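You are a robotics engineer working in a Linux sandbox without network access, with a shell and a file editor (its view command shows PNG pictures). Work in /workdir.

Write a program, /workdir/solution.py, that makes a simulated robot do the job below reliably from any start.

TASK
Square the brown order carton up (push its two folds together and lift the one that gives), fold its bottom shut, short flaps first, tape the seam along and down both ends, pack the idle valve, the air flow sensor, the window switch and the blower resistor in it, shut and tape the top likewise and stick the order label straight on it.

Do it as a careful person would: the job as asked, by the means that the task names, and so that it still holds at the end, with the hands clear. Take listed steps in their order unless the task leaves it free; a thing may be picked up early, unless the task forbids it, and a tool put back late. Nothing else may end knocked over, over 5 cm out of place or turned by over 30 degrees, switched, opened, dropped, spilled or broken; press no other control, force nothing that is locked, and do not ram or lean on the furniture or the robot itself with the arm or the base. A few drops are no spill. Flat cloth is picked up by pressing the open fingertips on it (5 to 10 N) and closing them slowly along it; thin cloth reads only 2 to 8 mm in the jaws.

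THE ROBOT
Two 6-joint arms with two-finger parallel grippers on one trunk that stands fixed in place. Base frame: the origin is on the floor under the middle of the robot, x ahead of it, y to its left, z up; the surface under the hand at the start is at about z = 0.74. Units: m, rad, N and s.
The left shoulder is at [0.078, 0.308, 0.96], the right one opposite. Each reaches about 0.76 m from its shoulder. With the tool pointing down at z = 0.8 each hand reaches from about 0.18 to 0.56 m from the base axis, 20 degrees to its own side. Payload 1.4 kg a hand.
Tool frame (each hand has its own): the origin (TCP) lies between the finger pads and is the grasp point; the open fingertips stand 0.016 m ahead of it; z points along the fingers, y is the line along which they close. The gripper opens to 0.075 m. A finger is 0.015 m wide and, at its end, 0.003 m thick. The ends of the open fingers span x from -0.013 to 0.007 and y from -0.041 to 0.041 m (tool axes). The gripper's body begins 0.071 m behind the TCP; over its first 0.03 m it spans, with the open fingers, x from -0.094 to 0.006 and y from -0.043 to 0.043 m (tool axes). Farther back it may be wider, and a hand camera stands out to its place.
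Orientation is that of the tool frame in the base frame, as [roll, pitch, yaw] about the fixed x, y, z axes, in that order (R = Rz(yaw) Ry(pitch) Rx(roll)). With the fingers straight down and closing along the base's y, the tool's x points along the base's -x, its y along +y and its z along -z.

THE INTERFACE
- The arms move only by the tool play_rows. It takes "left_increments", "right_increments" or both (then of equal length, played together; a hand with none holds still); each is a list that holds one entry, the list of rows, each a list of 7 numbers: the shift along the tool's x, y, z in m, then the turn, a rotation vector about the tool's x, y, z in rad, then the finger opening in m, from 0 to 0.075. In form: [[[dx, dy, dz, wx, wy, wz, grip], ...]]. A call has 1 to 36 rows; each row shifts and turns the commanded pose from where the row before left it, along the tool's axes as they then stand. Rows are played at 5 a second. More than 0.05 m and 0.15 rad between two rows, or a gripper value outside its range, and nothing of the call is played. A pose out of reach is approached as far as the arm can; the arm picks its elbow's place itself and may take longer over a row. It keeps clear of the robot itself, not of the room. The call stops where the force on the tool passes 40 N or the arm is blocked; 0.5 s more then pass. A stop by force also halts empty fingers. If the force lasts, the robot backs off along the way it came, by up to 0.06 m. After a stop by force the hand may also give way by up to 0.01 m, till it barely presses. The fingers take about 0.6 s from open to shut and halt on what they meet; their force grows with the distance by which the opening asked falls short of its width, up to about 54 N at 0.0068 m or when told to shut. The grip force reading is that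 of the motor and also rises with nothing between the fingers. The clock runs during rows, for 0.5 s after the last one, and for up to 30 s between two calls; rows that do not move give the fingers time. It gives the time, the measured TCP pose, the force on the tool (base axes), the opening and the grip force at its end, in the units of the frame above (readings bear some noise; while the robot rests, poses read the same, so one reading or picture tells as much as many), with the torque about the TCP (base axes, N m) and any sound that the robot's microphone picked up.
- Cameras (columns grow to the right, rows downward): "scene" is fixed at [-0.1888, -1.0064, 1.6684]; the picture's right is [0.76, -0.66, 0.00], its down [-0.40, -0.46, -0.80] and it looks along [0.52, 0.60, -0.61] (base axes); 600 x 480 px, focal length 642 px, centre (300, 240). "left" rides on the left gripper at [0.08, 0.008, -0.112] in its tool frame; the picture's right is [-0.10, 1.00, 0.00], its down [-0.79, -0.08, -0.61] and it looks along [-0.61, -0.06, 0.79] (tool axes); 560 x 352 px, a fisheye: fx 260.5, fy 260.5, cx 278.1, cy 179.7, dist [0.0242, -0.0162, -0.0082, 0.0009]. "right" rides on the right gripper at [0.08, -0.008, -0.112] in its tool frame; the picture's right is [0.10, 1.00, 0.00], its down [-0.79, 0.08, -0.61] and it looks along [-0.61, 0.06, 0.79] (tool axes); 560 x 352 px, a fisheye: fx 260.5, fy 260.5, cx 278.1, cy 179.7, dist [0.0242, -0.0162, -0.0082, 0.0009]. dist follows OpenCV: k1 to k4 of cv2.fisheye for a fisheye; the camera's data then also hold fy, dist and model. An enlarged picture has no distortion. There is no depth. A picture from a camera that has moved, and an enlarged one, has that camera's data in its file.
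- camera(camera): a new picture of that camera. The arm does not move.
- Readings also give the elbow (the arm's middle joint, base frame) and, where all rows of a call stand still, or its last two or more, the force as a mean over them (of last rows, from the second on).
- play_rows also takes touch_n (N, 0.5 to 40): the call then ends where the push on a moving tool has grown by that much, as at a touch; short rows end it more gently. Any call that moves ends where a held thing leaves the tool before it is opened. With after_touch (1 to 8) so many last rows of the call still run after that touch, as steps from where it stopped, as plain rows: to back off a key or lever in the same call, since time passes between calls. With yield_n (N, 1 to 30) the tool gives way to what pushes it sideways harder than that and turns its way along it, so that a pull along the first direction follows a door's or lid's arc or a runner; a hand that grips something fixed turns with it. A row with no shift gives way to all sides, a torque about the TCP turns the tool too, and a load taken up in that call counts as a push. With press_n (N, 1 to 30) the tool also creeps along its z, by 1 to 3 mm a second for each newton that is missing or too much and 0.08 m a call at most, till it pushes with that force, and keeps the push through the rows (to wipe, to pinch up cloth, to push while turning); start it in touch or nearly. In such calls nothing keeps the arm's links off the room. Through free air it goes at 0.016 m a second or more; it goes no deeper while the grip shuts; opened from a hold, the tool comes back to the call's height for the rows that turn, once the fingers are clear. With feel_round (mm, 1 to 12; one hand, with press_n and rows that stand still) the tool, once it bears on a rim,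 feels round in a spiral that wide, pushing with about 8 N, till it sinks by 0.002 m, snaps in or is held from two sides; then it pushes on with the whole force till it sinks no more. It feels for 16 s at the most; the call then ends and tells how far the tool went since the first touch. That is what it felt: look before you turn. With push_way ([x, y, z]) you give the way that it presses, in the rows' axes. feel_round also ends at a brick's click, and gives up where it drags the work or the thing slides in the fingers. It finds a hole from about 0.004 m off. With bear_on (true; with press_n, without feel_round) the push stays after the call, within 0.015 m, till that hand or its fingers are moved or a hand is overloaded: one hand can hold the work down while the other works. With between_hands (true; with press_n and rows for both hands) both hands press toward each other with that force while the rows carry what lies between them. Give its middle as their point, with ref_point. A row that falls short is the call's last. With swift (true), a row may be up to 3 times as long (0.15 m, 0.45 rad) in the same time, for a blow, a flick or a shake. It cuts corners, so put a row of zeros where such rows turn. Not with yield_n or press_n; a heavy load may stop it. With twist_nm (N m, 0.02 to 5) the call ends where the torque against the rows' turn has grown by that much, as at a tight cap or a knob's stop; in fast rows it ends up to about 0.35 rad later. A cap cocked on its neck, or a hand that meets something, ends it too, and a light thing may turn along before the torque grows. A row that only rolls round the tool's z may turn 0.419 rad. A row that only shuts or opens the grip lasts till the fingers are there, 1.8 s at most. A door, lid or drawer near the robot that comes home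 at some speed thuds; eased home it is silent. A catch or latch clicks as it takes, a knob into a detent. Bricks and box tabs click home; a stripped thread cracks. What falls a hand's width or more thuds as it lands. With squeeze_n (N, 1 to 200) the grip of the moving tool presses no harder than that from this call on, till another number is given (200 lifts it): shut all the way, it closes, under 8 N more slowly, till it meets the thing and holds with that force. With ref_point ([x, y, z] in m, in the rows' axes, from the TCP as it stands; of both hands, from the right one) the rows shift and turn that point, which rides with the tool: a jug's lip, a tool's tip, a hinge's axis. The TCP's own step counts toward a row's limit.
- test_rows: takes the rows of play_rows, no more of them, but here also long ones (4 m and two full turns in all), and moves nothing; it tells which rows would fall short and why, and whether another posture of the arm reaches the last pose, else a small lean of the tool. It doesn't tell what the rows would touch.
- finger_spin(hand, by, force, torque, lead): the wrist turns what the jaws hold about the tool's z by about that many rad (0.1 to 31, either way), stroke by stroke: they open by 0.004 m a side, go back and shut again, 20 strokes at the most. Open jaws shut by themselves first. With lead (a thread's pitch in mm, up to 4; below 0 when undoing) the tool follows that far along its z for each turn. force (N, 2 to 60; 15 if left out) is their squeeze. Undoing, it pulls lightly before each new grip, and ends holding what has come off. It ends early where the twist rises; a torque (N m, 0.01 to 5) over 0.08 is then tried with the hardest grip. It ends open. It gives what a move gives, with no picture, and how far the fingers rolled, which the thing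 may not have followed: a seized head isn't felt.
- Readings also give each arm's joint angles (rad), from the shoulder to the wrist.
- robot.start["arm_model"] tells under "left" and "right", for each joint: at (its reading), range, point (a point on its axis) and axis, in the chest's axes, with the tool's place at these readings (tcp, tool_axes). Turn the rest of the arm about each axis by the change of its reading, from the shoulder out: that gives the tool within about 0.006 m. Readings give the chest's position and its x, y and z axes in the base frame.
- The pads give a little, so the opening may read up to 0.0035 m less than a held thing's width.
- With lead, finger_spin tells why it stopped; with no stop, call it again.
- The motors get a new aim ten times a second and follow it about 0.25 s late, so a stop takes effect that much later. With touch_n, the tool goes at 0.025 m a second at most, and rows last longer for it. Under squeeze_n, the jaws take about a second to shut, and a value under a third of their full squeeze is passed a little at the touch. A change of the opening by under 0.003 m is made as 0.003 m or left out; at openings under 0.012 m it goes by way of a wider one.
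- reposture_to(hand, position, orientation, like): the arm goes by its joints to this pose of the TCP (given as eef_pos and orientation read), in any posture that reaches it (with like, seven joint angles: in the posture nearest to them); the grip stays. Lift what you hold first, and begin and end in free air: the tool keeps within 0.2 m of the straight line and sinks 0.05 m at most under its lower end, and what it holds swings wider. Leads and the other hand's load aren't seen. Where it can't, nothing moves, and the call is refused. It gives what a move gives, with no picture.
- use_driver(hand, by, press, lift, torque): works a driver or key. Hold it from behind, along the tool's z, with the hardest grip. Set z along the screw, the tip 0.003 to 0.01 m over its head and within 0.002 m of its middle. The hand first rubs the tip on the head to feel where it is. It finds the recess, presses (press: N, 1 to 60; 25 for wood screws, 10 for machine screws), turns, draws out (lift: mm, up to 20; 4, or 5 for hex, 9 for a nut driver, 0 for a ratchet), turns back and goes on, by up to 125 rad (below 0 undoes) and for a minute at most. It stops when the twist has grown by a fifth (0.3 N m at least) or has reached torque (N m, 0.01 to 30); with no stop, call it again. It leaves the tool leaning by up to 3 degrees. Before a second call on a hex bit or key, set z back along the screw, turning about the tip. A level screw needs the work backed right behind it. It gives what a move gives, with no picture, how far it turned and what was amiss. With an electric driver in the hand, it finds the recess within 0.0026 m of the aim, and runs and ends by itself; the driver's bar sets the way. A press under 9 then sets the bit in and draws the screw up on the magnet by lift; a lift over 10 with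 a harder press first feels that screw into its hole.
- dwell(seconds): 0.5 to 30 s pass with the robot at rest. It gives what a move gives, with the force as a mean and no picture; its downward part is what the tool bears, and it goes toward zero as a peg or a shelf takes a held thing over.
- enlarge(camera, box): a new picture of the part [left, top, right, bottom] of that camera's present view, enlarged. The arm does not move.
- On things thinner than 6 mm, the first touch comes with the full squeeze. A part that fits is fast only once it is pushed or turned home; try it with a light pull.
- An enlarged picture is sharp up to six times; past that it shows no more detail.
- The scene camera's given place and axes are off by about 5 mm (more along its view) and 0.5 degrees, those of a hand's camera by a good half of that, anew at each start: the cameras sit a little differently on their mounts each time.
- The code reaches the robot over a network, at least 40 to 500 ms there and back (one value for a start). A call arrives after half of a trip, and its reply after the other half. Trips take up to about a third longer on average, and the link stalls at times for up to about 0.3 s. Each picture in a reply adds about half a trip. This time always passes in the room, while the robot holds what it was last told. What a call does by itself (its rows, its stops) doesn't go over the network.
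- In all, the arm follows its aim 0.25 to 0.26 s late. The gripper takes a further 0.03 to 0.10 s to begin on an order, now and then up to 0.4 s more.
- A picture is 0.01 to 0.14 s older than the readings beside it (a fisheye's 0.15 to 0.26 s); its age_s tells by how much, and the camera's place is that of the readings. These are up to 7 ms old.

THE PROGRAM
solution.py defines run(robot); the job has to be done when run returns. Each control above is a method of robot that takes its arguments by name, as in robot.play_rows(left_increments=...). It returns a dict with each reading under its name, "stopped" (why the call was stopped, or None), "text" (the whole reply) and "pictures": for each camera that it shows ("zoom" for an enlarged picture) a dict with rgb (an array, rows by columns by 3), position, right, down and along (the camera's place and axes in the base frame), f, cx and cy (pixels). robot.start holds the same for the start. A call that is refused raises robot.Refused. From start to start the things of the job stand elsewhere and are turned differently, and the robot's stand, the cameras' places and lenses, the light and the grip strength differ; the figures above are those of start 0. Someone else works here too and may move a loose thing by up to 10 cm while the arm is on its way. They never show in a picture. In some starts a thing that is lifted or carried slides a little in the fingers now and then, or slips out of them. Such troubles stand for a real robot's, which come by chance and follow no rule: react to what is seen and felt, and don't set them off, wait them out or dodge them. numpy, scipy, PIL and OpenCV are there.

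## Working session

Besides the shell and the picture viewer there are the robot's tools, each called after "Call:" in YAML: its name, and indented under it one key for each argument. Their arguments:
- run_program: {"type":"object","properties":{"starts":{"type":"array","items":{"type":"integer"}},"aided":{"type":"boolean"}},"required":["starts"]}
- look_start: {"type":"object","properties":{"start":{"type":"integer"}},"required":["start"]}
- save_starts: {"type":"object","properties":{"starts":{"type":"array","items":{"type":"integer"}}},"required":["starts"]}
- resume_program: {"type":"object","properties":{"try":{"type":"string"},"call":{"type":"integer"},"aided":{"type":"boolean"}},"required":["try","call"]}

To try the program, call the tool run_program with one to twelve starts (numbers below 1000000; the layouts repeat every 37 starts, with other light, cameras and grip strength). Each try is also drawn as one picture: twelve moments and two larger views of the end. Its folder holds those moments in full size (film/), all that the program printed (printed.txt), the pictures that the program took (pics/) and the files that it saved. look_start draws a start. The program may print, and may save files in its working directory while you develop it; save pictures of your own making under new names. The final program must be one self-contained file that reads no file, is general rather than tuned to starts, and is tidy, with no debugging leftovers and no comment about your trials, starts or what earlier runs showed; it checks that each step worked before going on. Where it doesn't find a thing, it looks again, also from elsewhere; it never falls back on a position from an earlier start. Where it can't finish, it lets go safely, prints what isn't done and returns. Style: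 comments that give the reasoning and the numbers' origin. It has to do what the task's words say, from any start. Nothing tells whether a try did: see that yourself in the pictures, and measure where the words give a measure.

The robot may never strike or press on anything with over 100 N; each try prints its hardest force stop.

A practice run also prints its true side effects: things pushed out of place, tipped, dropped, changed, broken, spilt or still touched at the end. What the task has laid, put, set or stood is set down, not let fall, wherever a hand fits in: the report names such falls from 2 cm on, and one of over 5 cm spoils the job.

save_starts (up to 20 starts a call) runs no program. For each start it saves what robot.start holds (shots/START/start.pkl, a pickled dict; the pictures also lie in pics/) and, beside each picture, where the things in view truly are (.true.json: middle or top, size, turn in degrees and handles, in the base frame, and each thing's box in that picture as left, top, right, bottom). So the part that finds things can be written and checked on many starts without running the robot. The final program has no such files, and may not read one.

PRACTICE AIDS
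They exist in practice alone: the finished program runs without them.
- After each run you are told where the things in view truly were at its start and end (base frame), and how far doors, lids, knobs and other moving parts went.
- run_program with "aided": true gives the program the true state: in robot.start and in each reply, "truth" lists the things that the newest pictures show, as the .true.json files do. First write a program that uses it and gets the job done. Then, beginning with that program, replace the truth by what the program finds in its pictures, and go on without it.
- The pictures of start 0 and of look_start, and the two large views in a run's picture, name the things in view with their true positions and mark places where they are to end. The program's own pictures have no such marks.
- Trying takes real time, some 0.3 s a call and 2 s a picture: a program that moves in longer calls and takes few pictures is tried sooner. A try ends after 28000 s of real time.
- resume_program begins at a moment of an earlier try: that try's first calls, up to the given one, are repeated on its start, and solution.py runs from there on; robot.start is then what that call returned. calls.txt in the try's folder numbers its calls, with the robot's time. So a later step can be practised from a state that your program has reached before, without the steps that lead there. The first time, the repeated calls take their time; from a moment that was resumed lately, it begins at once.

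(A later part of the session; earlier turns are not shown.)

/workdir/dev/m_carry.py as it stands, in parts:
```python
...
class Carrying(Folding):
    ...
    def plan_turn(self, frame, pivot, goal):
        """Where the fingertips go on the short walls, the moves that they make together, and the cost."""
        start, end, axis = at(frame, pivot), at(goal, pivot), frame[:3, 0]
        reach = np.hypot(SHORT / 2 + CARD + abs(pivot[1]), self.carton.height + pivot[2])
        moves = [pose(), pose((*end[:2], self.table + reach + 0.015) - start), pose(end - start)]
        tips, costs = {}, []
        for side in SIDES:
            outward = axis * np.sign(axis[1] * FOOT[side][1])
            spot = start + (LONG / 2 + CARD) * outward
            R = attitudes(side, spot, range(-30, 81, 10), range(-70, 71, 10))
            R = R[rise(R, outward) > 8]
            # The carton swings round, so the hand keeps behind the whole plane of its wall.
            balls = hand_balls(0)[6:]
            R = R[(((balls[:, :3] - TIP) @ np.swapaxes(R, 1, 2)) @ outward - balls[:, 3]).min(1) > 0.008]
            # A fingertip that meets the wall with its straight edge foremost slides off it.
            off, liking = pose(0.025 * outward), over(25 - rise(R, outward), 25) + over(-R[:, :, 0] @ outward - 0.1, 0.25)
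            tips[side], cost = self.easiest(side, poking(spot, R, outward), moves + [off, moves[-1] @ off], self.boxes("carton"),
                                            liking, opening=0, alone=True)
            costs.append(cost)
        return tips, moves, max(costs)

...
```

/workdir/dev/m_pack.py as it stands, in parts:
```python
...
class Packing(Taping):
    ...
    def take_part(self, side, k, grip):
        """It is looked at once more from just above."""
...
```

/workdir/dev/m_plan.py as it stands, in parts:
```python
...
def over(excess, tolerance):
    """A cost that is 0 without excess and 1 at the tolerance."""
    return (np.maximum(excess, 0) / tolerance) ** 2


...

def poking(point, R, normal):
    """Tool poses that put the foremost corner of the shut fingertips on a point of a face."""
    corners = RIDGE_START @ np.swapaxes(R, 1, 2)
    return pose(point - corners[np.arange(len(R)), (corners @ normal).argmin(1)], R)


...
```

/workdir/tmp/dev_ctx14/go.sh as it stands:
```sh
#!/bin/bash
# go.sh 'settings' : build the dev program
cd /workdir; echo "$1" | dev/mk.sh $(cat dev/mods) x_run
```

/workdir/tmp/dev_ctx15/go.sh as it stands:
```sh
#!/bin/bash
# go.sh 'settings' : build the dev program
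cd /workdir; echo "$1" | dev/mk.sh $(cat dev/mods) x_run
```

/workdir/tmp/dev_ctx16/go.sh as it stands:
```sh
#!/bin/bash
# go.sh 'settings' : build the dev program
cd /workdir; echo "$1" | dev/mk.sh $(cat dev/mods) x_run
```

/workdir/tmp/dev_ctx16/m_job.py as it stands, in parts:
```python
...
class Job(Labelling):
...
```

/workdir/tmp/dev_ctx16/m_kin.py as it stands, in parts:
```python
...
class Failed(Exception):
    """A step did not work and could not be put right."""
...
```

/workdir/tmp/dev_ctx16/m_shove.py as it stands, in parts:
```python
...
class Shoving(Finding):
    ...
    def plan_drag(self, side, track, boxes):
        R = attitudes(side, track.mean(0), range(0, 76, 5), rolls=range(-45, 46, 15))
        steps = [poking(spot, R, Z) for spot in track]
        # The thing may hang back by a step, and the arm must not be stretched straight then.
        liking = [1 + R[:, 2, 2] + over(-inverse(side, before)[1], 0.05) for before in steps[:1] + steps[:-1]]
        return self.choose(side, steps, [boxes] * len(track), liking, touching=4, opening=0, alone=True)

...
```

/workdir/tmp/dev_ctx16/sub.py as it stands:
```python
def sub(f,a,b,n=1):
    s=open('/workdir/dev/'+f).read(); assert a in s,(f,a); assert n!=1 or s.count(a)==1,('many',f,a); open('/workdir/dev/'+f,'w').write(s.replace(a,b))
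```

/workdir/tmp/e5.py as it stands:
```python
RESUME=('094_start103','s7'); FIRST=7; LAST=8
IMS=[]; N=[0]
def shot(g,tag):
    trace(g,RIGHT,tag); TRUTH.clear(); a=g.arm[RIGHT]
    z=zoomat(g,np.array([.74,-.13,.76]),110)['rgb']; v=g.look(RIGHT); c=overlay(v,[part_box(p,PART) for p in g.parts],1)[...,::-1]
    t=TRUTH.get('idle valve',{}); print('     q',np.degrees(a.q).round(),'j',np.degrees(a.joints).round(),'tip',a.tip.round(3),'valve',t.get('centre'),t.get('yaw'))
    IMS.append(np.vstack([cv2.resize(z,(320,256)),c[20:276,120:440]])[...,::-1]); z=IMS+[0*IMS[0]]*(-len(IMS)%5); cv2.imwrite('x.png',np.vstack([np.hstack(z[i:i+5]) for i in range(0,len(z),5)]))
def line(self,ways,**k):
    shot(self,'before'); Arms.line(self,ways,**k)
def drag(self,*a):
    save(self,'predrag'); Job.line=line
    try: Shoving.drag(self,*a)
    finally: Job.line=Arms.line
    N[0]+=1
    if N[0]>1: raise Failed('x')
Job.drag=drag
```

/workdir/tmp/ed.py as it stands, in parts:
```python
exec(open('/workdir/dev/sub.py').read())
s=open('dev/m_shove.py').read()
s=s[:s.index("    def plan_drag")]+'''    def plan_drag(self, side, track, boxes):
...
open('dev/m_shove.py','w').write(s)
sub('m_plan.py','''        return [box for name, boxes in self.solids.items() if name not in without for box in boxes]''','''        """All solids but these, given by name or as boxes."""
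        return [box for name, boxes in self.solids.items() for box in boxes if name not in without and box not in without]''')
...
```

View /workdir/runs/101_start103/x.png

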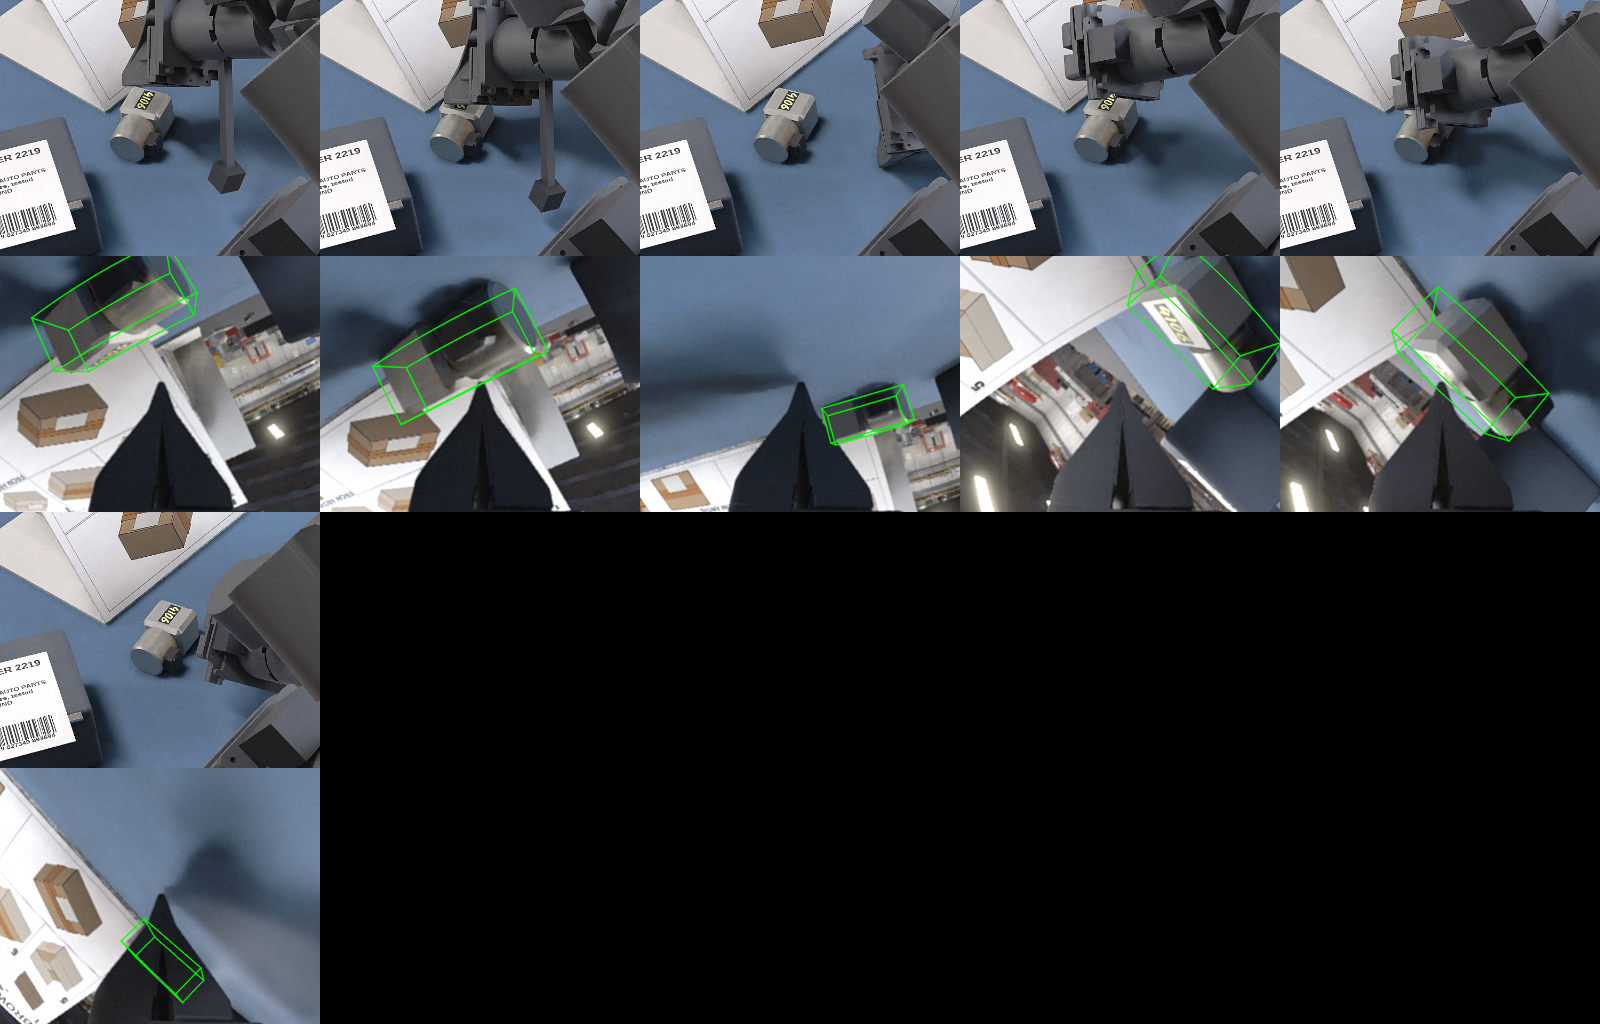

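```bash
cd /workdir; for f in runs/0[6-9]*/log.txt; do grep -A3 "draw in" $f | grep "^drag\|there" | sed 's/drag //; s/there//' | paste - - | sed "s|^|$(echo $f | cut -c6-17) |"; done | tr -s ' ' | cut -c1-170 | grep -v start103; sed -n 1,60p dev/m_body.py; grep -n "LOW\b.*=\|HIGH.*=" dev/m_kin.py
```

```text
082_start42/ right[ 0.23 1103.08] [(40, 4, 40), (30, 2, 42), (20, 0, 44)]	 r err [-11. 23. -7.] [ 3. -7. 12.]
082_start60/ right[ 0.36 1141.42] [(50, 0, -45), (40, -2, -42), (30, -4, -38)]	 r err [-22. 12. -14.] [ 4. -4. 12.]
082_start60/ right[ 0.09 1079.06] [(25, -1, -42), (20, -1, -41), (15, -1, -41)]	 r err [-31. 5. -8.] [ 8. -2. 13.]
082_start60/ right[ 0.06 1070.71] [(20, -1, -43), (15, -1, -41), (10, -1, -39)]	 r err [-26. 10. -8.] [ 5. -2. 12.]
082_start62/ right[ 0.07 1079.06] [(15, 2, 38), (10, 1, 41), (5, 0, 45)]	 r err [11. 3. 11.] [8. 1. 8.]
082_start64/ left[ 0.38 1025. ] [(49, 18, -3), (44, 18, -3), (44, 18, -4)]	 l err [-7. -1. -3.] [ 4. -2. 5.]
082_start64/ left[ 0.39 1025. ] [(49, 18, -3), (49, 18, -3), (44, 18, -4)]	 l err [-6. -0. -4.] [-6. 4. 9.]
082_start64/ left[ 0.39 1025. ] [(48, 21, 40), (48, 21, 39), (43, 21, 38)]	 l err [-9. 1. -3.] [-4. 4. 5.]
082_start81/ right[ 0.43 1100. ] [(55, -4, -27), (45, -2, -28), (35, 0, -31)]	right[ 0.43 1100. ] [(55, -4, -27), (45, -2, -28), (35, 0, -31)]
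082_start81/ right[ 0.43 1100. ] [(55, -4, -27), (45, -2, -28), (35, 0, -31)]	right[ 0.43 1100. ] [(55, -4, -27), (45, -2, -28), (35, 0, -31)]
088_start66/ right[ 0.09 1025. ] [(25, -1, -43), (25, -2, -42), (25, -2, -41)]	 r err [-4. 20. -8.] [ 4. -6. 10.]
094_start101 left[ 0.38 1100. ] [(49, 17, -2), (44, 18, -4), (33, 19, -6)]	 l err [-24. 8. -24.] [ 6. -1. 0.]
094_start101 left[ 0.71 1075. ] [(54, 21, 41), (48, 21, 39), (37, 21, 37)]	 l err [ 1. 3. -3.] [ 4. -1. 3.]
094_start108 right[ 0.23 1125. ] [(40, 0, 0), (30, 0, 0), (20, 0, 0)]	 r err [-15. 7. -2.] [ 5. -4. 14.]
094_start109 right[ 0.09 1055.9 ] [(20, -15, 44), (15, -15, 47), (9, -16, 49)]	 r err [12. 2. 8.] [-0. -4. 7.]

# ------------------------------------------------------------------ what may collide
# The arm and hand are a set of balls, everything else is boxes.

# One finger: x, distance outward from its pad, z and radius. It is a triangular
# plate, straight along its +x edge and thickening towards the palm.
FINGER = np.array([[0.000, 0.000, 0.010, 0.006], [-0.008, 0.001, -0.006, 0.009], [-0.003, 0.006, -0.026, 0.010],
                   [-0.031, 0.006, -0.026, 0.011], [-0.008, 0.012, -0.053, 0.016], [-0.045, 0.012, -0.053, 0.018],
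                   [-0.078, 0.010, -0.063, 0.016]])
# Palm, motor, camera stalk, camera and the ends of the fingers' rails: x, y, z and radius.
PALM = np.array([[-0.044, 0, -0.092, 0.049], [-0.044, 0, -0.135, 0.036], [0.010, 0, -0.138, 0.014],
                 [0.048, 0, -0.132, 0.014], [0.088, 0, -0.125, 0.028]]
                + [[x, y, -0.08, 0.012] for x in (-0.012, -0.076) for y in (-0.037, 0.037)])
# The four long edges of the shut fingers: where each begins at the tip, and the way it runs.
RIDGE_START = np.array([[x, y, 0.016] for x in (0.007, -0.008) for y in (0.003, -0.003)])
RIDGE_WAY = np.array([[x, y, -1] for x in (0, -1) for y in (0.36, -0.36)])


def hand_balls(opening):
    fingers = [(FINGER + [0, opening / 2, 0, 0]) * [1, sign, 1, 1] for sign in (1, -1)]
    return np.vstack([np.stack(fingers, 1).reshape(-1, 4), PALM])


def body_balls(side, q, opening, load=np.zeros((0, 4))):
    """Centres (... x n x 3) and radii of the balls of hand, load and arm; the two fingertips come first."""
    T, points, axes = skeleton(side, q)
    riding = np.vstack([hand_balls(opening), load])
    shoulder, elbow, cuff, wrist = (points[..., k, :] for k in range(1, 5))
    # The forearm is cranked: it leaves the elbow 0.06 m off the joint.
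    chord = unit(cuff - elbow)
    crank = cuff - 0.245 * (np.cos(FORE_BEND) * chord + np.sin(FORE_BEND) * cross(axes[..., 1, :], chord))
    links = [(wrist, 0.04), (wrist + 0.062 * axes[..., 4, :], 0.044), (cuff, 0.048), (elbow, 0.06)]
    links += [(cuff + t * (crank - cuff), 0.042) for t in (0.2, 0.4, 0.6, 0.8, 1.0)]
    links += [(shoulder + t * (elbow - shoulder), 0.048) for t in (0.0, 0.25, 0.5, 0.75)]
    centres = np.concatenate([riding[:, :3] @ np.swapaxes(T[..., :3, :3], -1, -2) + T[..., None, :3, 3],
                              np.stack([centre for centre, _ in links], -2)], -2)
    return centres, np.concatenate([riding[:, 3], [radius for _, radius in links]])


class Box:
    """A box, given by a frame and its lowest and highest corner in that frame."""

    SIGNS = np.array([[x, y, z] for x in (-1, 1) for y in (-1, 1) for z in (-1, 1)])

    def __init__(self, frame, low, high):
        self.frame = frame @ pose((np.asarray(low) + high) / 2)
        self.half = (np.asarray(high) - low) / 2

    def distance(self, points):
        """Below 0 inside."""
        beyond = np.abs((points - self.frame[:3, 3]) @ self.frame[:3, :3]) - self.half
        return length(np.maximum(beyond, 0)) + np.minimum(beyond.max(-1), 0)

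    def entry(self, starts, ways, margin=0.0):
        """After how many of their ways rays enter the box; infinite where they miss it."""
        ways = ways @ self.frame[:3, :3] + 1e-9
        middle, half = (self.frame[:3, 3] - starts) @ self.frame[:3, :3] / ways, (self.half + margin) / np.abs(ways)
        first = np.maximum((middle - half).max(-1), 0)
        return np.where(first < (middle + half).min(-1), first, np.inf)

111:LOW = np.array([-2.58, -1.536, 0.035, -1.536, -1.536, -2.059])
112:HIGH = np.array([2.58, 2.059, 3.054, 1.536, 1.536, 2.059])
```

```bash
cd /workdir; python3 - <<'E'
exec(open('/workdir/dev/sub.py').read())
sub('m_shove.py','''range(0, 76, 5), rolls=range(-45, 46, 15))''','''range(0, 76, 5))''')
sub('m_shove.py','''liking = [1 + R[:, 2, 2] + over(''','''liking = [1 + R[:, 2, 2] + slippery(R, Z) + over(''')
sub('m_carry.py','''            # A fingertip that meets the wall with its straight edge foremost slides off it.
''','')
sub('m_carry.py','over(-R[:, :, 0] @ outward - 0.1, 0.25)','slippery(R, outward)')
sub('m_plan.py','''def poking(point''','''def slippery(R, normal):
    """A cost: fingertips that meet a face with their straight edge foremost slide on it."""
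    return over(-R[:, :, 0] @ normal - 0.1, 0.25)


def poking(point''')
E
sed -i 's/if N\[0\]>1: raise/if N[0]>2: raise/' tmp/e5.py; cat >> tmp/e5.py <<'E'
def take(self,*a):
    Packing.take_part(self,*a); raise Failed('taken')
Job.take_part=take
E
dev/go.sh "$(cat tmp/e5.py)"
```

```text
(no output)
```

Call:
resume_program:
  try: "094_start103"
  call: 353
  aided: true

```text
start 103: the program ran to its end; ended at 1082 s after 97 calls; force stops 0; side effects: none; picture: runs/102_start103/film.png
truly, at the start (base frame, m): brown order carton middle [0.499, -0.179, 0.738], turned -76.0 degrees; idle valve middle [0.757, -0.128, 0.754], turned 103.0 degrees; brown order carton inside top [0.456, -0.189, 0.825], turned -76.0 degrees; air flow sensor middle [0.597, 0.058, 0.749], turned 2.0 degrees; window switch middle [0.475, 0.014, 0.752], turned -21.0 degrees; blower resistor middle [0.468, 0.131, 0.751], turned -107.0 degrees; order label middle [0.759, 0.041, 0.811], turned -128.0 degrees; brown order carton left bottom flap middle [0.404, -0.165, 0.745], turned to 0.0 degrees (shut 90.0, open 0.0); brown order carton front bottom flap middle [0.408, -0.201, 0.738], turned to 0.0 degrees (shut 90.0, open 0.0); brown order carton left wall middle [0.491, -0.144, 0.745], turned to 2.0 degrees (shut 90.0, open 0.0); brown order carton back bottom flap middle [0.448, -0.366, 0.748], turned to 0.0 degrees (shut 90.0, open 0.0); brown order carton back wall middle [0.539, -0.344, 0.748], turned to 178.0 degrees (shut 90.0, open 0.0); brown order carton left top flap middle [0.578, -0.123, 0.745], turned to 0.0 degrees (shut 90.0, open 0.0); brown order carton front top flap middle [0.59, -0.157, 0.738], turned to 0.0 degrees (shut 90.0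, open 0.0); brown order carton back top flap middle [0.63, -0.322, 0.748], turned to 0.0 degrees (shut 90.0, open 0.0)
truly, at the end (base frame, m): brown order carton middle [0.557, -0.317, 0.788], turned -48.0 degrees; idle valve middle [0.6, -0.173, 0.759], turned 97.0 degrees; air flow sensor middle [0.597, 0.058, 0.749], turned 2.0 degrees; window switch middle [0.475, 0.014, 0.752], turned -21.0 degrees; blower resistor middle [0.468, 0.131, 0.751], turned -107.0 degrees; order label middle [0.759, 0.041, 0.811], turned -128.0 degrees; brown order carton back top flap middle [0.428, -0.434, 0.884], turned to -1.4 degrees (shut 90.0, open 0.0); brown order carton left top flap middle [0.411, -0.285, 0.879], turned to 0.1 degrees (shut 90.0, open 0.0); brown order carton back wall middle [0.429, -0.434, 0.79], turned to 90.3 degrees (shut 90.0, open 0.0); brown order carton right top flap middle [0.575, -0.465, 0.879], turned to 0.2 degrees (shut 90.0, open 0.0); brown order carton front top flap middle [0.557, -0.316, 0.882], turned to 0.8 degrees (shut 90.0, open 0.0); brown order carton left wall middle [0.411, -0.285, 0.789], turned to 89.7 degrees (shut 90.0, open 0.0); brown order carton left bottom flap middle [0.44, -0.317, 0.742], turned to 89.8 degrees (shut 90.0, open 0.0)
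truly, parts that move: brown order carton left bottom flap turns from 90 (shut) to 0 (open) degrees: 0 at the start, 0 to 89.8 on the way, 89.8 at the end; brown order carton front bottom flap turns from 90 (shut) to 0 (open) degrees: 0 at the start, 0 to 90.1 on the way, 90 at the end; brown order carton left wall turns from 90 (shut) to 0 (open) degrees: 2 at the start, 2 to 89.7 on the way, 89.7 at the end; brown order carton back bottom flap turns from 90 (shut) to 0 (open) degrees: 0 at the start, 0 to 89.6 on the way, 89.6 at the end; brown order carton back wall turns from 90 (shut) to 0 (open) degrees: 178 at the start, 90.3 to 178 on the way, 90.3 at the end; brown order carton left top flap turns from 90 (shut) to 0 (open) degrees: 0 at the start, 0 to 0.1 on the way, 0.1 at the end; brown order carton front top flap turns from 90 (shut) to 0 (open) degrees: 0 at the start, 0 to 0.8 on the way, 0.8 at the end; brown order carton back top flap turns from 90 (shut) to 0 (open) degrees: 0 at the start, -4 to 1.2 on the way, -1.4 at the end
FAILED step 7 taken
```

```bash
cd /workdir; d=$(ls -d runs/* | tail -1); grep "draw in\|^drag\|valve\|parts \[\|err\|Failed:\|MISS\|lay_ready" $d/log.txt | cut -c1-200 | tail -40
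```

```text
== 7 packing the parts [353] t=877
   r pinch 0.0030 err [-2. -0.  2.] [-0. -1.  2.]
   r over 0.0030 err [ 1. -0.  2.] [-8.  2. -4.]
   r pinch 0.0030 err [ 1. -2.  1.] [1. 1. 1.]
   r over 0.0030 err [-0. -1.  2.] [-6.  3. -2.]
  draw in: 352.3 to 3.2, reach 0.5 [-0.1  0.   0. ]
drag right[   0.5 1100. ] [(60, -4, -88), (50, -4, -86), (40, -4, -85)]
   r before err [-3.  0.  0.] [-6. -2.  2.]
     q [ 16.  77.  53. -10.  -4. -88.] j [ 16.  76.  55. -10.  -4. -88.] tip [ 0.766 -0.158  0.779] valve [0.757, -0.128, 0.754] 103.0
   r before err [1. 2. 1.] [-7. -2. 10.]
     q [ 16.  81.  51. -12.  -4. -88.] j [ 16.  81.  51. -12.  -4. -88.] tip [ 0.77  -0.156  0.754] valve [0.758, -0.128, 0.754] 103.0
   r there err [-20.  -7. -29.] [ 9.  2. -1.]
   r before err [-20.  -7. -29.] [ 9.  2. -1.]
     q [ 18.  62.  75.   4.  -4. -85.] j [ 18.  63.  75.   7.  -4. -84.] tip [ 0.65  -0.165  0.725] valve [0.709, -0.145, 0.759] 101.0
  parts [402] 0.482 -0.008 y-24 m0.85 | 0.476 0.112 y69 m0.89 | 0.600 0.031 y-3 m0.29
  parts [405] 0.482 -0.009 y-24 m0.93 | 0.477 0.110 y69 m0.92 | 0.602 0.030 y0 m0.43
  parts [408] 0.712 -0.179 y-80 m0.88 | 0.481 -0.008 y-25 m0.85 | 0.477 0.110 y69 m0.92 | 0.602 0.030 y-1 m0.49
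  draw in: 393.2 to 2.7, reach 0.3 [-0.1   -0.025  0.   ]
drag right[   0.26 1103.08] [(40, -15, 105), (30, -15, 105), (20, -15, 104)]
   r before err [-0.  0.  0.] [-7. -2.  1.]
     q [ 10.  65.  62.  13. -15. 105.] j [ 10.  65.  62.  13. -15. 105.] tip [ 0.719 -0.187  0.779] valve [0.709, -0.145, 0.759] 101.0
   r before err [ 7.  1. 10.] [-2. -1.  7.]
     q [ 10.  68.  62.  10. -15. 105.] j [ 10.  68.  60.  10. -16. 105.] tip [ 0.725 -0.186  0.764] valve [0.707, -0.146, 0.759] 100.0
   r there err [ 4. -1. 11.] [4. 1. 6.]
   r before err [ 4. -1. 11.] [4. 1. 6.]
     q [  9.  56.  74.  30. -15. 104.] j [  9.  55.  74.  29. -15. 104.] tip [ 0.624 -0.213  0.764] valve [0.61, -0.174, 0.759] 95.0
  parts [427] 0.601 -0.226 y-80 m0.58 | 0.482 -0.010 y-22 m0.86 | 0.476 0.109 y69 m0.91 | 0.601 0.028 y-2 m0.28
lay_ready right[5.59] [(3, 9, 19)]
  parts [433] 0.597 -0.214 y-86 m0.84 | 0.601 -0.226 y-80 m0.00
    return self.lay_ready(ease.argmax() if ease.max() > 5 else ease.argmin(), wanted, self.carton.frame)
  File "solution.py", line 2315, in lay_ready
<run_path>.Failed: taken
   r down 0.0361 err [-6.  2. -4.] [0. 0. 0.]
```

```bash
cd /workdir; dev/go.sh ''; cat tmp/dry_bg.py | head -20; time timeout 560 python3 dev/dry.py 31 32 0 5 2>&1 | cut -c1-700 | tail
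```

```text
"""dry.py [starts|all] [-v]: run solution.py on a purely kinematic robot with perception stubbed"""
import os; os.environ['OMP_NUM_THREADS']=os.environ['OPENBLAS_NUM_THREADS']='1'
import pickle,sys,io,contextlib,traceback,time,copy,signal,multiprocessing as mp
src=open('/workdir/tmp/sol_dry.py').read(); src=src[:src.index('import os as _os')] if 'import os as _os' in src else src
exec(compile(src,'/workdir/tmp/sol_dry.py','exec'))
W=_U(open('/workdir/dev/worlds.pkl','rb')).load()
LOG=[];CLOCK=[0]
def call(self,control,**a):
    CLOCK[0]+=a.get('seconds',0)+.3+sum([.5+.2*len(a[k][0]) for k in a if k.endswith('increments')][:1]); self.readings['clock']=CLOCK[0]
    for h,arm in self.arm.items():
        T=forward(h,arm.q-arm.unread(arm.q)); self.readings[h+'_eef_pos']=T[:3,3]; self.readings[h+'_orientation']=Rotation.from_matrix(T[:3,:3]).as_euler('xyz'); self.readings[h+'_finger_gap']=arm.grip
    return dict(self.readings,stopped=None,text='heard: rip, rip',pictures=dict(self.robot.start['pictures'],zoom=self.robot.start['pictures']['scene']))
Arms.call=call; save=lambda g,name='',**k:LOG.append('[%s]'%name); TRACE=0
trace=rep=angles=zoomat=hzoom=lambda *a,**k:None
def note(g,side,way,costs): LOG.append('%s%s %.1f'%(sys._getframe(1).f_code.co_name[:6],side[0].upper(),min(costs)))
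play0=Arms.play
def play(self,paths,**k):
    for h,p in paths.items():
        q,m=inverse(h,forward(h,np.array(p)))
        if m.min()<.0: LOG.append('LOW(%s %s %.2f)'%([f.name for f in traceback.extract_stack() if f.name not in ('play','line','stay','go')][-1],h[0],m.min()))
31: DRAG2:6, squeezR 3.7, SHOVE13, SHOVE13, stowR 2.6, LOW(set_down r -0.03), lay_reL 2.9, stowR 2.5, lay_reL 3.1, stowR 3.7, squeezR 3.3 => ok (sim 1318 cpu 79)
32: DRAG2:6, workplR 2.6, workplR 3.4, workplR 3.4, workplR 3.0, workplR 3.0, squeezR 3.4, workplR 3.0, workplR 3.0, SHOVE13, workplR 3.0, SHOVE13, workplR 4.9, workplR 4.6, pack_nR 2.3, stowR 2.9, workplR 2.8, lay_reR 3.0, workplR 2.8, workplR 2.8, lay_reL 2.9, workplR 2.8, stowR 3.2, workplR 2.8, lay_reL 3.0, workplR 2.8, stowR 2.4, workplR 2.8, squeezR 3.2, workplR 2.8, workplR 2.8, besideL 3.3 => ok (sim 1473 cpu 92)
0: DRAG2:6, workplR 2.3, workplR 3.6, workplR 3.6, workplR 3.1, workplR 3.1, squeezR 3.7, workplR 3.1, workplR 3.1, SHOVE13, SHOVE13, workplR 3.5, workplR 3.1, DRAG1:6, lay_reL 3.5, workplR 3.1, DRAG1:6, lay_reR 7.7, stowR 3.1, stowR 2.8, stowR 3.2, lay_reL 3.9, pack_nR 2.3, squeezR 3.4 => ok (sim 1319 cpu 90)
5: DRAG2:6, squeezR 3.4, DRAG1:14, SHOVE13, SHOVE13, workplR 3.6, workplR 3.2, pack_nR 2.2, stowR 2.6, workplR 3.2, lay_reR 3.0, workplR 3.2, workplR 3.2, lay_reR 2.5, stowR 2.9, lay_reR 3.5, stowR 2.4, squeezR 3.2, DRAG1:14, SHOVE13 => ok (sim 1429 cpu 92)
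real	3m4.559s
user	5m35.107s
sys	0m12.430s
```

```bash
cd /workdir; cp solution.py tmp/sol_dry.py; (timeout 3000 python3 tmp/dry_bg.py all > tmp/dry_all.txt 2>&1 &)
```

```text
(no output)
```

Call:
run_program:
  starts: [112,113,114,115,116,117,118,119,120,121,122,123]
  aided: true

```text
start 112: the program ran to its end; ended at 1614 s after 737 calls; force stops 0; side effects: none; picture: runs/103_start112/film.png
truly, at the start (base frame, m): brown order carton middle [0.459, -0.215, 0.737], turned -92.0 degrees; idle valve middle [0.513, 0.012, 0.753], turned -91.0 degrees; brown order carton inside top [0.414, -0.214, 0.823], turned -92.0 degrees; air flow sensor middle [0.324, -0.033, 0.748], turned 9.0 degrees; window switch middle [0.33, 0.112, 0.75], turned 68.0 degrees; blower resistor middle [0.428, 0.127, 0.75], turned 120.0 degrees; order label middle [0.618, 0.024, 0.81], turned -92.0 degrees; brown order carton front bottom flap middle [0.365, -0.212, 0.737], turned to 0.0 degrees (shut 90.0, open 0.0); brown order carton left bottom flap middle [0.37, -0.177, 0.744], turned to 0.0 degrees (shut 90.0, open 0.0); brown order carton left wall middle [0.46, -0.18, 0.744], turned to 2.0 degrees (shut 90.0, open 0.0); brown order carton back bottom flap middle [0.359, -0.382, 0.747], turned to 0.0 degrees (shut 90.0, open 0.0); brown order carton back wall middle [0.452, -0.385, 0.747], turned to 178.0 degrees (shut 90.0, open 0.0); brown order carton left top flap middle [0.55, -0.184, 0.744], turned to 0.0 degrees (shut 90.0, open 0.0); brown order carton front top flap middle [0.553, -0.219, 0.737], turned to 0.0 degrees (shut 90.0, open 0.0); brown order carton back top flap middle [0.546, -0.389, 0.747], turned to 0.0 degrees (shut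 90.0, open 0.0)
truly, at the end (base frame, m): brown order carton middle [0.525, -0.196, 0.787], turned -58.0 degrees; order label middle [0.407, -0.263, 0.84], turned -149.0 degrees; brown order carton back top flap middle [0.412, -0.262, 0.838], turned to 90.2 degrees (shut 90.0, open 0.0); brown order carton back wall middle [0.375, -0.285, 0.787], turned to 89.0 degrees (shut 90.0, open 0.0); brown order carton right top flap middle [0.492, -0.307, 0.834], turned to 89.9 degrees (shut 90.0, open 0.0); brown order carton left top flap middle [0.408, -0.174, 0.834], turned to 89.9 degrees (shut 90.0, open 0.0); brown order carton front top flap middle [0.488, -0.219, 0.838], turned to 90.1 degrees (shut 90.0, open 0.0); brown order carton right wall middle [0.514, -0.344, 0.787], turned to 91.0 degrees (shut 90.0, open 0.0)
truly, parts that move: brown order carton front bottom flap turns from 90 (shut) to 0 (open) degrees: 0 at the start, -4.9 to 90.4 on the way, 90 at the end; brown order carton left bottom flap turns from 90 (shut) to 0 (open) degrees: 0 at the start, 0 to 119.9 on the way, 89.7 at the end; brown order carton left wall turns from 90 (shut) to 0 (open) degrees: 2 at the start, 2 to 135 on the way, 91 at the end; brown order carton back bottom flap turns from 90 (shut) to 0 (open) degrees: 0 at the start, -8.2 to 90.3 on the way, 90 at the end; brown order carton back wall turns from 90 (shut) to 0 (open) degrees: 178 at the start, 45 to 178 on the way, 89 at the end; brown order carton left top flap turns from 90 (shut) to 0 (open) degrees: 0 at the start, 0 to 111.3 on the way, 89.9 at the end; brown order carton front top flap turns from 90 (shut) to 0 (open) degrees: 0 at the start, -2.3 to 90.3 on the way, 90.1 at the end; brown order carton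 back top flap turns from 90 (shut) to 0 (open) degrees: 0 at the start, -3.5 to 90.3 on the way, 90.2 at the end
DONE 13

start 113: the program crashed; ended at 137 s after 66 calls; force stops 0; side effects: wj tape gun is still touched; picture: runs/103_start113/film.png
truly, at the start (base frame, m): brown order carton middle [0.357, -0.234, 0.75], turned -85.0 degrees; idle valve middle [0.457, -0.018, 0.767], turned 14.0 degrees; brown order carton inside top [0.313, -0.238, 0.837], turned -85.0 degrees; air flow sensor middle [0.325, 0.133, 0.762], turned 167.0 degrees; window switch middle [0.36, 0.055, 0.764], turned -8.0 degrees; blower resistor middle [0.426, 0.206, 0.764], turned 163.0 degrees; order label middle [0.56, 0.063, 0.824], turned -86.0 degrees; brown order carton left wall middle [0.354, -0.199, 0.757], turned to 2.0 degrees (shut 90.0, open 0.0); brown order carton left bottom flap middle [0.265, -0.207, 0.757], turned to 0.0 degrees (shut 90.0, open 0.0); brown order carton front bottom flap middle [0.264, -0.242, 0.75], turned to 0.0 degrees (shut 90.0, open 0.0); brown order carton left top flap middle [0.444, -0.192, 0.757], turned to 0.0 degrees (shut 90.0, open 0.0); brown order carton front top flap middle [0.451, -0.226, 0.75], turned to 0.0 degrees (shut 90.0, open 0.0); brown order carton back wall middle [0.372, -0.404, 0.76], turned to 178.0 degrees (shut 90.0, open 0.0); brown order carton back bottom flap middle [0.278, -0.412, 0.76], turned to 0.0 degrees (shut 90.0, open 0.0); brown order carton back top flap middle [0.465, -0.396, 0.76], turned to 0.0 degrees (shut 90.0, open 0.0); red tape gun middle [0.353, -0.604, 0.778], turned 15.0 degrees
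truly, at the end (base frame, m): idle valve middle [0.457, -0.018, 0.767], turned 14.0 degrees; brown order carton inside top [0.313, -0.238, 0.837], turned -85.0 degrees; air flow sensor middle [0.325, 0.133, 0.762], turned 167.0 degrees; window switch middle [0.36, 0.055, 0.764], turned -8.0 degrees; blower resistor middle [0.426, 0.206, 0.764], turned 163.0 degrees; order label middle [0.56, 0.063, 0.824], turned -86.0 degrees; red tape gun middle [0.347, -0.6, 0.794], turned 17.0 degrees; brown order carton right bottom flap middle [0.285, -0.446, 0.753], turned to -0.0 degrees (shut 90.0, open 0.0); brown order carton right wall middle [0.375, -0.439, 0.753], turned to 2.0 degrees (shut 90.0, open 0.0); brown order carton back bottom flap middle [0.278, -0.412, 0.76], turned to 0.0 degrees (shut 90.0, open 0.0); brown order carton back wall middle [0.372, -0.404, 0.76], turned to 178.0 degrees (shut 90.0, open 0.0); brown order carton back top flap middle [0.465, -0.396, 0.76], turned to 0.0 degrees (shut 90.0, open 0.0); brown order carton front bottom flap middle [0.264, -0.242, 0.75], turned to 0.0 degrees (shut 90.0, open 0.0); brown order carton left bottom flap middle [0.265, -0.207, 0.757], turned to 0.0 degrees (shut 90.0, open 0.0); leaflet middle [0.718, -0.469, 0.881], turned -100.0 degrees; brown order carton left wall middle [0.354, -0.199, 0.757], turned to 2.0 degrees (shut 90.0, open 0.0)
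truly, parts that move: brown order carton left wall turns from 90 (shut) to 0 (open) degrees: 2 at the start, 2 to 2 on the way, 2 at the end; brown order carton left bottom flap turns from 90 (shut) to 0 (open) degrees: 0 at the start, 0 to 0 on the way, 0 at the end; brown order carton front bottom flap turns from 90 (shut) to 0 (open) degrees: 0 at the start, 0 to 0 on the way, 0 at the end; brown order carton left top flap turns from 90 (shut) to 0 (open) degrees: 0 at the start, 0 to 0 on the way, 0 at the end; brown order carton front top flap turns from 90 (shut) to 0 (open) degrees: 0 at the start, 0 to 0 on the way, 0 at the end; brown order carton back wall turns from 90 (shut) to 0 (open) degrees: 178 at the start, 178 to 178 on the way, 178 at the end; brown order carton back bottom flap turns from 90 (shut) to 0 (open) degrees: 0 at the start, 0 to 0 on the way, 0 at the end; brown order carton back top flap turns from 90 (shut) to 0 (open) degrees: 0 at the start, 0 to 0 on the way, 0 at the end
Traceback (most recent call last):
  File "solution.py", line 2715, in run
    g.persist(steps[k][1]); save(g,'s%d'%(k+1) if k else 'found')
    ~~~~~~~~~^^^^^^^^^^^^^
  File "solution.py", line 2537, in persist
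    return step()
  File "solution.py", line 1998, in clear_gun
    if self.plan_opening(self.flat)[3] > 1.3 and min(box.distance(at(self.flat, FOLDS[1])) for box in self.solids["gun"]) < 0.12:
                                                                                                      ~~~~~~~~~~~^^^^^^^
KeyError: 'gun'

start 114: the program crashed; ended at 208 s after 85 calls; force stops 0; side effects: none; picture: runs/103_start114/film.png
truly, at the start (base frame, m): brown order carton middle [0.402, -0.369, 0.74], turned -110.0 degrees; idle valve middle [0.398, 0.056, 0.756], turned 34.0 degrees; brown order carton inside top [0.36, -0.354, 0.827], turned -110.0 degrees; air flow sensor middle [0.337, -0.088, 0.751], turned 26.0 degrees; window switch middle [0.632, -0.018, 0.754], turned -141.0 degrees; blower resistor middle [0.469, -0.097, 0.753], turned 140.0 degrees; order label middle [0.642, -0.147, 0.813], turned -105.0 degrees; brown order carton left bottom flap middle [0.33, -0.305, 0.747], turned to 0.0 degrees (shut 90.0, open 0.0); brown order carton front bottom flap middle [0.314, -0.337, 0.74], turned to 0.0 degrees (shut 90.0, open 0.0); brown order carton left wall middle [0.414, -0.336, 0.747], turned to 2.0 degrees (shut 90.0, open 0.0); brown order carton back bottom flap middle [0.256, -0.496, 0.75], turned to 0.0 degrees (shut 90.0, open 0.0); brown order carton left top flap middle [0.499, -0.367, 0.747], turned to 0.0 degrees (shut 90.0, open 0.0); brown order carton front top flap middle [0.49, -0.401, 0.74], turned to 0.0 degrees (shut 90.0, open 0.0); brown order carton back wall middle [0.344, -0.529, 0.75], turned to 178.0 degrees (shut 90.0, open 0.0); brown order carton back top flap middle [0.432, -0.561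, 0.75], turned to 0.0 degrees (shut 90.0, open 0.0)
truly, at the end (base frame, m): brown order carton middle [0.434, -0.305, 0.74], turned -113.0 degrees; idle valve middle [0.398, 0.056, 0.756], turned 34.0 degrees; brown order carton inside top [0.393, -0.287, 0.827], turned -113.0 degrees; air flow sensor middle [0.337, -0.088, 0.751], turned 26.0 degrees; window switch middle [0.632, -0.018, 0.754], turned -141.0 degrees; blower resistor middle [0.469, -0.097, 0.753], turned 140.0 degrees; order label middle [0.642, -0.147, 0.813], turned -105.0 degrees; brown order carton back bottom flap middle [0.285, -0.417, 0.798], turned to 0.0 degrees (shut 90.0, open 0.0); brown order carton back wall middle [0.372, -0.453, 0.798], turned to 161.3 degrees (shut 90.0, open 0.0); brown order carton left bottom flap middle [0.367, -0.233, 0.771], turned to 0.2 degrees (shut 90.0, open 0.0); brown order carton right bottom flap middle [0.273, -0.455, 0.767], turned to -0.0 degrees (shut 90.0, open 0.0); brown order carton back top flap middle [0.458, -0.49, 0.798], turned to 0.0 degrees (shut 90.0, open 0.0); brown order carton front bottom flap middle [0.348, -0.268, 0.74], turned to 0.3 degrees (shut 90.0, open 0.0); brown order carton left wall middle [0.45, -0.268, 0.771], turned to 18.7 degrees (shut 90.0, open 0.0)
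truly, parts that move: brown order carton left bottom flap turns from 90 (shut) to 0 (open) degrees: 0 at the start, 0 to 0.2 on the way, 0.2 at the end; brown order carton front bottom flap turns from 90 (shut) to 0 (open) degrees: 0 at the start, 0 to 0.3 on the way, 0.3 at the end; brown order carton left wall turns from 90 (shut) to 0 (open) degrees: 2 at the start, 2 to 79.3 on the way, 18.7 at the end; brown order carton back bottom flap turns from 90 (shut) to 0 (open) degrees: 0 at the start, 0 to 0 on the way, 0 at the end; brown order carton left top flap turns from 90 (shut) to 0 (open) degrees: 0 at the start, 0 to 0.2 on the way, 0.2 at the end; brown order carton front top flap turns from 90 (shut) to 0 (open) degrees: 0 at the start, 0 to 0.3 on the way, 0.3 at the end; brown order carton back wall turns from 90 (shut) to 0 (open) degrees: 178 at the start, 100.8 to 178 on the way, 161.3 at the end; brown order carton back top flap turns from 90 (shut) to 0 (open) degrees: 0 at the start, 0 to 0 on the way, 0 at the end
Traceback (most recent call last):
  File "solution.py", line 2715, in run
    g.persist(steps[k][1]); save(g,'s%d'%(k+1) if k else 'found')
    ~~~~~~~~~^^^^^^^^^^^^^
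  File "solution.py", line 2537, in persist
    return step()
  File "solution.py", line 2362, in stand_up
    self.to_workplace(self.working_costs)
    ~~~~~~~~~~~~~~~~~^^^^^^^^^^^^^^^^^^^^
  File "solution.py", line 1928, in to_workplace
    self.move_towards(goal)
    ~~~~~~~~~~~~~~~~~^^^^^^
  File "solution.py", line 1777, in move_towards
    self.carry_towards(goal)
    ~~~~~~~~~~~~~~~~~~^^^^^^
  File "solution.py", line 1747, in carry_towards
    cost, side, meet, grip, straight, frames = self.plan_carry(goal)
                                               ~~~~~~~~~~~~~~~^^^^^^
  File "solution.py", line 1742, in plan_carry
    return min(plans, key=lambda plan: plan[0])
ValueError: min() iterable argument is empty

start 115: the program crashed; ended at 114 s after 54 calls; force stops 0; side effects: none; picture: runs/103_start115/film.png
truly, at the start (base frame, m): brown order carton middle [0.463, -0.358, 0.732], turned -102.0 degrees; idle valve middle [0.684, -0.271, 0.749], turned -60.0 degrees; brown order carton inside top [0.419, -0.349, 0.819], turned -102.0 degrees; air flow sensor middle [0.393, 0.039, 0.744], turned 114.0 degrees; window switch middle [0.492, -0.155, 0.746], turned 173.0 degrees; blower resistor middle [0.541, 0.003, 0.746], turned 75.0 degrees; order label middle [0.66, -0.148, 0.806], turned -102.0 degrees; brown order carton left bottom flap middle [0.382, -0.305, 0.739], turned to 0.0 degrees (shut 90.0, open 0.0); brown order carton front bottom flap middle [0.371, -0.339, 0.732], turned to 0.0 degrees (shut 90.0, open 0.0); brown order carton left wall middle [0.47, -0.323, 0.739], turned to 2.0 degrees (shut 90.0, open 0.0); brown order carton back bottom flap middle [0.336, -0.505, 0.742], turned to 0.0 degrees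 (shut 90.0, open 0.0); brown order carton back wall middle [0.428, -0.524, 0.742], turned to 178.0 degrees (shut 90.0, open 0.0); brown order carton left top flap middle [0.558, -0.342, 0.739], turned to 0.0 degrees (shut 90.0, open 0.0); brown order carton front top flap middle [0.555, -0.377, 0.732], turned to 0.0 degrees (shut 90.0, open 0.0); brown order carton back top flap middle [0.52, -0.543, 0.742], turned to 0.0 degrees (shut 90.0, open 0.0)
truly, at the end (base frame, m): brown order carton middle [0.463, -0.358, 0.732], turned -102.0 degrees; idle valve middle [0.684, -0.271, 0.749], turned -60.0 degrees; brown order carton inside top [0.419, -0.349, 0.819], turned -102.0 degrees; air flow sensor middle [0.393, 0.039, 0.744], turned 114.0 degrees; window switch middle [0.492, -0.155, 0.746], turned 173.0 degrees; blower resistor middle [0.541, 0.003, 0.746], turned 75.0 degrees; order label middle [0.66, -0.148, 0.806], turned -102.0 degrees; brown order carton back bottom flap middle [0.336, -0.505, 0.742], turned to 0.0 degrees (shut 90.0, open 0.0); brown order carton back wall middle [0.428, -0.524, 0.742], turned to 178.0 degrees (shut 90.0, open 0.0); brown order carton front bottom flap middle [0.371, -0.339, 0.732], turned to 0.0 degrees (shut 90.0, open 0.0); brown order carton left bottom flap middle [0.382, -0.305, 0.739], turned to 0.0 degrees (shut 90.0, open 0.0)
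truly, parts that move: brown order carton left bottom flap turns from 90 (shut) to 0 (open) degrees: 0 at the start, 0 to 0 on the way, 0 at the end; brown order carton front bottom flap turns from 90 (shut) to 0 (open) degrees: 0 at the start, 0 to 0 on the way, 0 at the end; brown order carton left wall turns from 90 (shut) to 0 (open) degrees: 2 at the start, 2 to 2 on the way, 2 at the end; brown order carton back bottom flap turns from 90 (shut) to 0 (open) degrees: 0 at the start, 0 to 0 on the way, 0 at the end; brown order carton back wall turns from 90 (shut) to 0 (open) degrees: 178 at the start, 178 to 178 on the way, 178 at the end; brown order carton left top flap turns from 90 (shut) to 0 (open) degrees: 0 at the start, 0 to 0 on the way, 0 at the end; brown order carton front top flap turns from 90 (shut) to 0 (open) degrees: 0 at the start, 0 to 0 on the way, 0 at the end; brown order carton back top flap turns from 90 (shut) to 0 (open) degrees: 0 at the start, 0 to 0 on the way, 0 at the end
Traceback (most recent call last):
  File "solution.py", line 2715, in run
    g.persist(steps[k][1]); save(g,'s%d'%(k+1) if k else 'found')
    ~~~~~~~~~^^^^^^^^^^^^^
  File "solution.py", line 2537, in persist
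    return step()
  File "solution.py", line 1998, in clear_gun
    if self.plan_opening(self.flat)[3] > 1.3 and min(box.distance(at(self.flat, FOLDS[1])) for box in self.solids["gun"]) < 0.12:
                                                                                                      ~~~~~~~~~~~^^^^^^^
KeyError: 'gun'

start 116: the program ran to its end; ended at 961 s after 426 calls; force stops 0; side effects: none; picture: runs/103_start116/film.png
truly, at the start (base frame, m): brown order carton middle [0.434, -0.283, 0.748], turned -116.0 degrees; idle valve middle [0.32, -0.05, 0.764], turned -5.0 degrees; brown order carton inside top [0.394, -0.264, 0.835], turned -116.0 degrees; air flow sensor middle [0.493, -0.061, 0.759], turned 116.0 degrees; window switch middle [0.566, 0.063, 0.762], turned -129.0 degrees; blower resistor middle [0.466, 0.115, 0.761], turned 19.0 degrees; order label middle [0.669, -0.108, 0.822], turned -68.0 degrees; brown order carton front bottom flap middle [0.349, -0.242, 0.748], turned to 0.0 degrees (shut 90.0, open 0.0); brown order carton left bottom flap middle [0.368, -0.212, 0.755], turned to 0.0 degrees (shut 90.0, open 0.0); brown order carton back bottom flap middle [0.275, -0.395, 0.758], turned to 0.0 degrees (shut 90.0, open 0.0); brown order carton left wall middle [0.449, -0.252, 0.755], turned to 2.0 degrees (shut 90.0, open 0.0); brown order carton back wall middle [0.359, -0.436, 0.758], turned to 178.0 degrees (shut 90.0, open 0.0); brown order carton front top flap middle [0.518, -0.324, 0.748], turned to 0.0 degrees (shut 90.0, open 0.0); brown order carton left top flap middle [0.53, -0.291, 0.755], turned to 0.0 degrees (shut 90.0, open 0.0); brown order carton back top flap middle [0.444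, -0.477, 0.758], turned to 0.0 degrees (shut 90.0, open 0.0)
truly, at the end (base frame, m): brown order carton middle [0.498, -0.295, 0.922], turned -81.0 degrees; idle valve middle [0.32, -0.05, 0.764], turned -5.0 degrees; air flow sensor middle [0.493, -0.061, 0.759], turned 116.0 degrees; window switch middle [0.566, 0.063, 0.762], turned -129.0 degrees; blower resistor middle [0.466, 0.115, 0.761], turned 19.0 degrees; order label middle [0.669, -0.108, 0.822], turned -68.0 degrees; brown order carton front top flap middle [0.405, -0.31, 0.921], turned to 1.7 degrees (shut 90.0, open 0.0); brown order carton right top flap middle [0.429, -0.43, 0.835], turned to 0.0 degrees (shut 90.0, open 0.0); brown order carton right wall middle [0.518, -0.416, 0.835], turned to 89.3 degrees (shut 90.0, open 0.0); brown order carton front bottom flap middle [0.547, -0.286, 0.879], turned to 90.2 degrees (shut 90.0, open 0.0); brown order carton left top flap middle [0.389, -0.19, 0.835], turned to -0.0 degrees (shut 90.0, open 0.0); red tape gun middle [0.377, -0.663, 0.775], turned 9.0 degrees; brown order carton back top flap middle [0.405, -0.312, 0.749], turned to 1.3 degrees (shut 90.0, open 0.0)
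truly, parts that move: brown order carton front bottom flap turns from 90 (shut) to 0 (open) degrees: 0 at the start, -3.8 to 90.4 on the way, 90.2 at the end; brown order carton left bottom flap turns from 90 (shut) to 0 (open) degrees: 0 at the start, 0 to 118.8 on the way, 90 at the end; brown order carton back bottom flap turns from 90 (shut) to 0 (open) degrees: 0 at the start, -8.2 to 90.3 on the way, 90.2 at the end; brown order carton left wall turns from 90 (shut) to 0 (open) degrees: 2 at the start, 2 to 135 on the way, 89.3 at the end; brown order carton back wall turns from 90 (shut) to 0 (open) degrees: 178 at the start, 45 to 178 on the way, 90.7 at the end; brown order carton front top flap turns from 90 (shut) to 0 (open) degrees: 0 at the start, -0.8 to 10.7 on the way, 1.7 at the end; brown order carton left top flap turns from 90 (shut) to 0 (open) degrees: 0 at the start, 0 to 0 on the way, -0 at the end; brown order carton back top flap turns from 90 (shut) to 0 (open) degrees: 0 at the start, -2.3 to 4.7 on the way, 1.3 at the end
FAILED step 7 the carton cannot be brought within reach

start 117: the program ran to its end; ended at 764 s after 345 calls; force stops 0; side effects: none; picture: runs/103_start117/film.png
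truly, at the start (base frame, m): brown order carton middle [0.443, -0.277, 0.743], turned -103.0 degrees; idle valve middle [0.449, 0.056, 0.759], turned 87.0 degrees; brown order carton inside top [0.4, -0.267, 0.83], turned -103.0 degrees; air flow sensor middle [0.316, -0.053, 0.754], turned 9.0 degrees; window switch middle [0.369, 0.13, 0.757], turned 67.0 degrees; blower resistor middle [0.35, 0.021, 0.756], turned 171.0 degrees; order label middle [0.566, -0.017, 0.817], turned -127.0 degrees; brown order carton left bottom flap middle [0.363, -0.222, 0.75], turned to 0.0 degrees (shut 90.0, open 0.0); brown order carton front bottom flap middle [0.352, -0.256, 0.743], turned to 0.0 degrees (shut 90.0, open 0.0); brown order carton left wall middle [0.451, -0.242, 0.75], turned to 2.0 degrees (shut 90.0, open 0.0); brown order carton back bottom flap middle [0.314, -0.421, 0.753], turned to 0.0 degrees (shut 90.0, open 0.0); brown order carton right bottom flap middle [0.31, -0.456, 0.746], turned to -0.0 degrees (shut 90.0, open 0.0); brown order carton back wall middle [0.405, -0.442, 0.753], turned to 178.0 degrees (shut 90.0, open 0.0); brown order carton left top flap middle [0.539, -0.262, 0.75], turned to 0.0 degrees (shut 90.0, open 0.0); brown order carton front top flap middle [0.535, -0.297, 0.743], turned to 0.0 degrees (shut 90.0, open 0.0); brown order carton right wall middle [0.397, -0.477, 0.746], turned to 2.0 degrees (shut 90.0, open 0.0)
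truly, at the end (base frame, m): brown order carton middle [0.385, -0.221, 0.743], turned -95.0 degrees; idle valve middle [0.449, 0.056, 0.759], turned 87.0 degrees; brown order carton inside top [0.341, -0.217, 0.83], turned -95.0 degrees; air flow sensor middle [0.316, -0.038, 0.754], turned 21.0 degrees; window switch middle [0.369, 0.13, 0.757], turned 67.0 degrees; blower resistor middle [0.35, 0.021, 0.756], turned 171.0 degrees; order label middle [0.566, -0.017, 0.817], turned -127.0 degrees; brown order carton back bottom flap middle [0.276, -0.381, 0.76], turned to 0.1 degrees (shut 90.0, open 0.0); brown order carton right bottom flap middle [0.277, -0.417, 0.75], turned to 0.0 degrees (shut 90.0, open 0.0); brown order carton back wall middle [0.37, -0.39, 0.76], turned to 175.5 degrees (shut 90.0, open 0.0); brown order carton right wall middle [0.367, -0.425, 0.75], turned to 4.5 degrees (shut 90.0, open 0.0); brown order carton back top flap middle [0.463, -0.398, 0.76], turned to 0.1 degrees (shut 90.0, open 0.0); brown order carton right top flap middle [0.456, -0.433, 0.75], turned to 0.0 degrees (shut 90.0, open 0.0)
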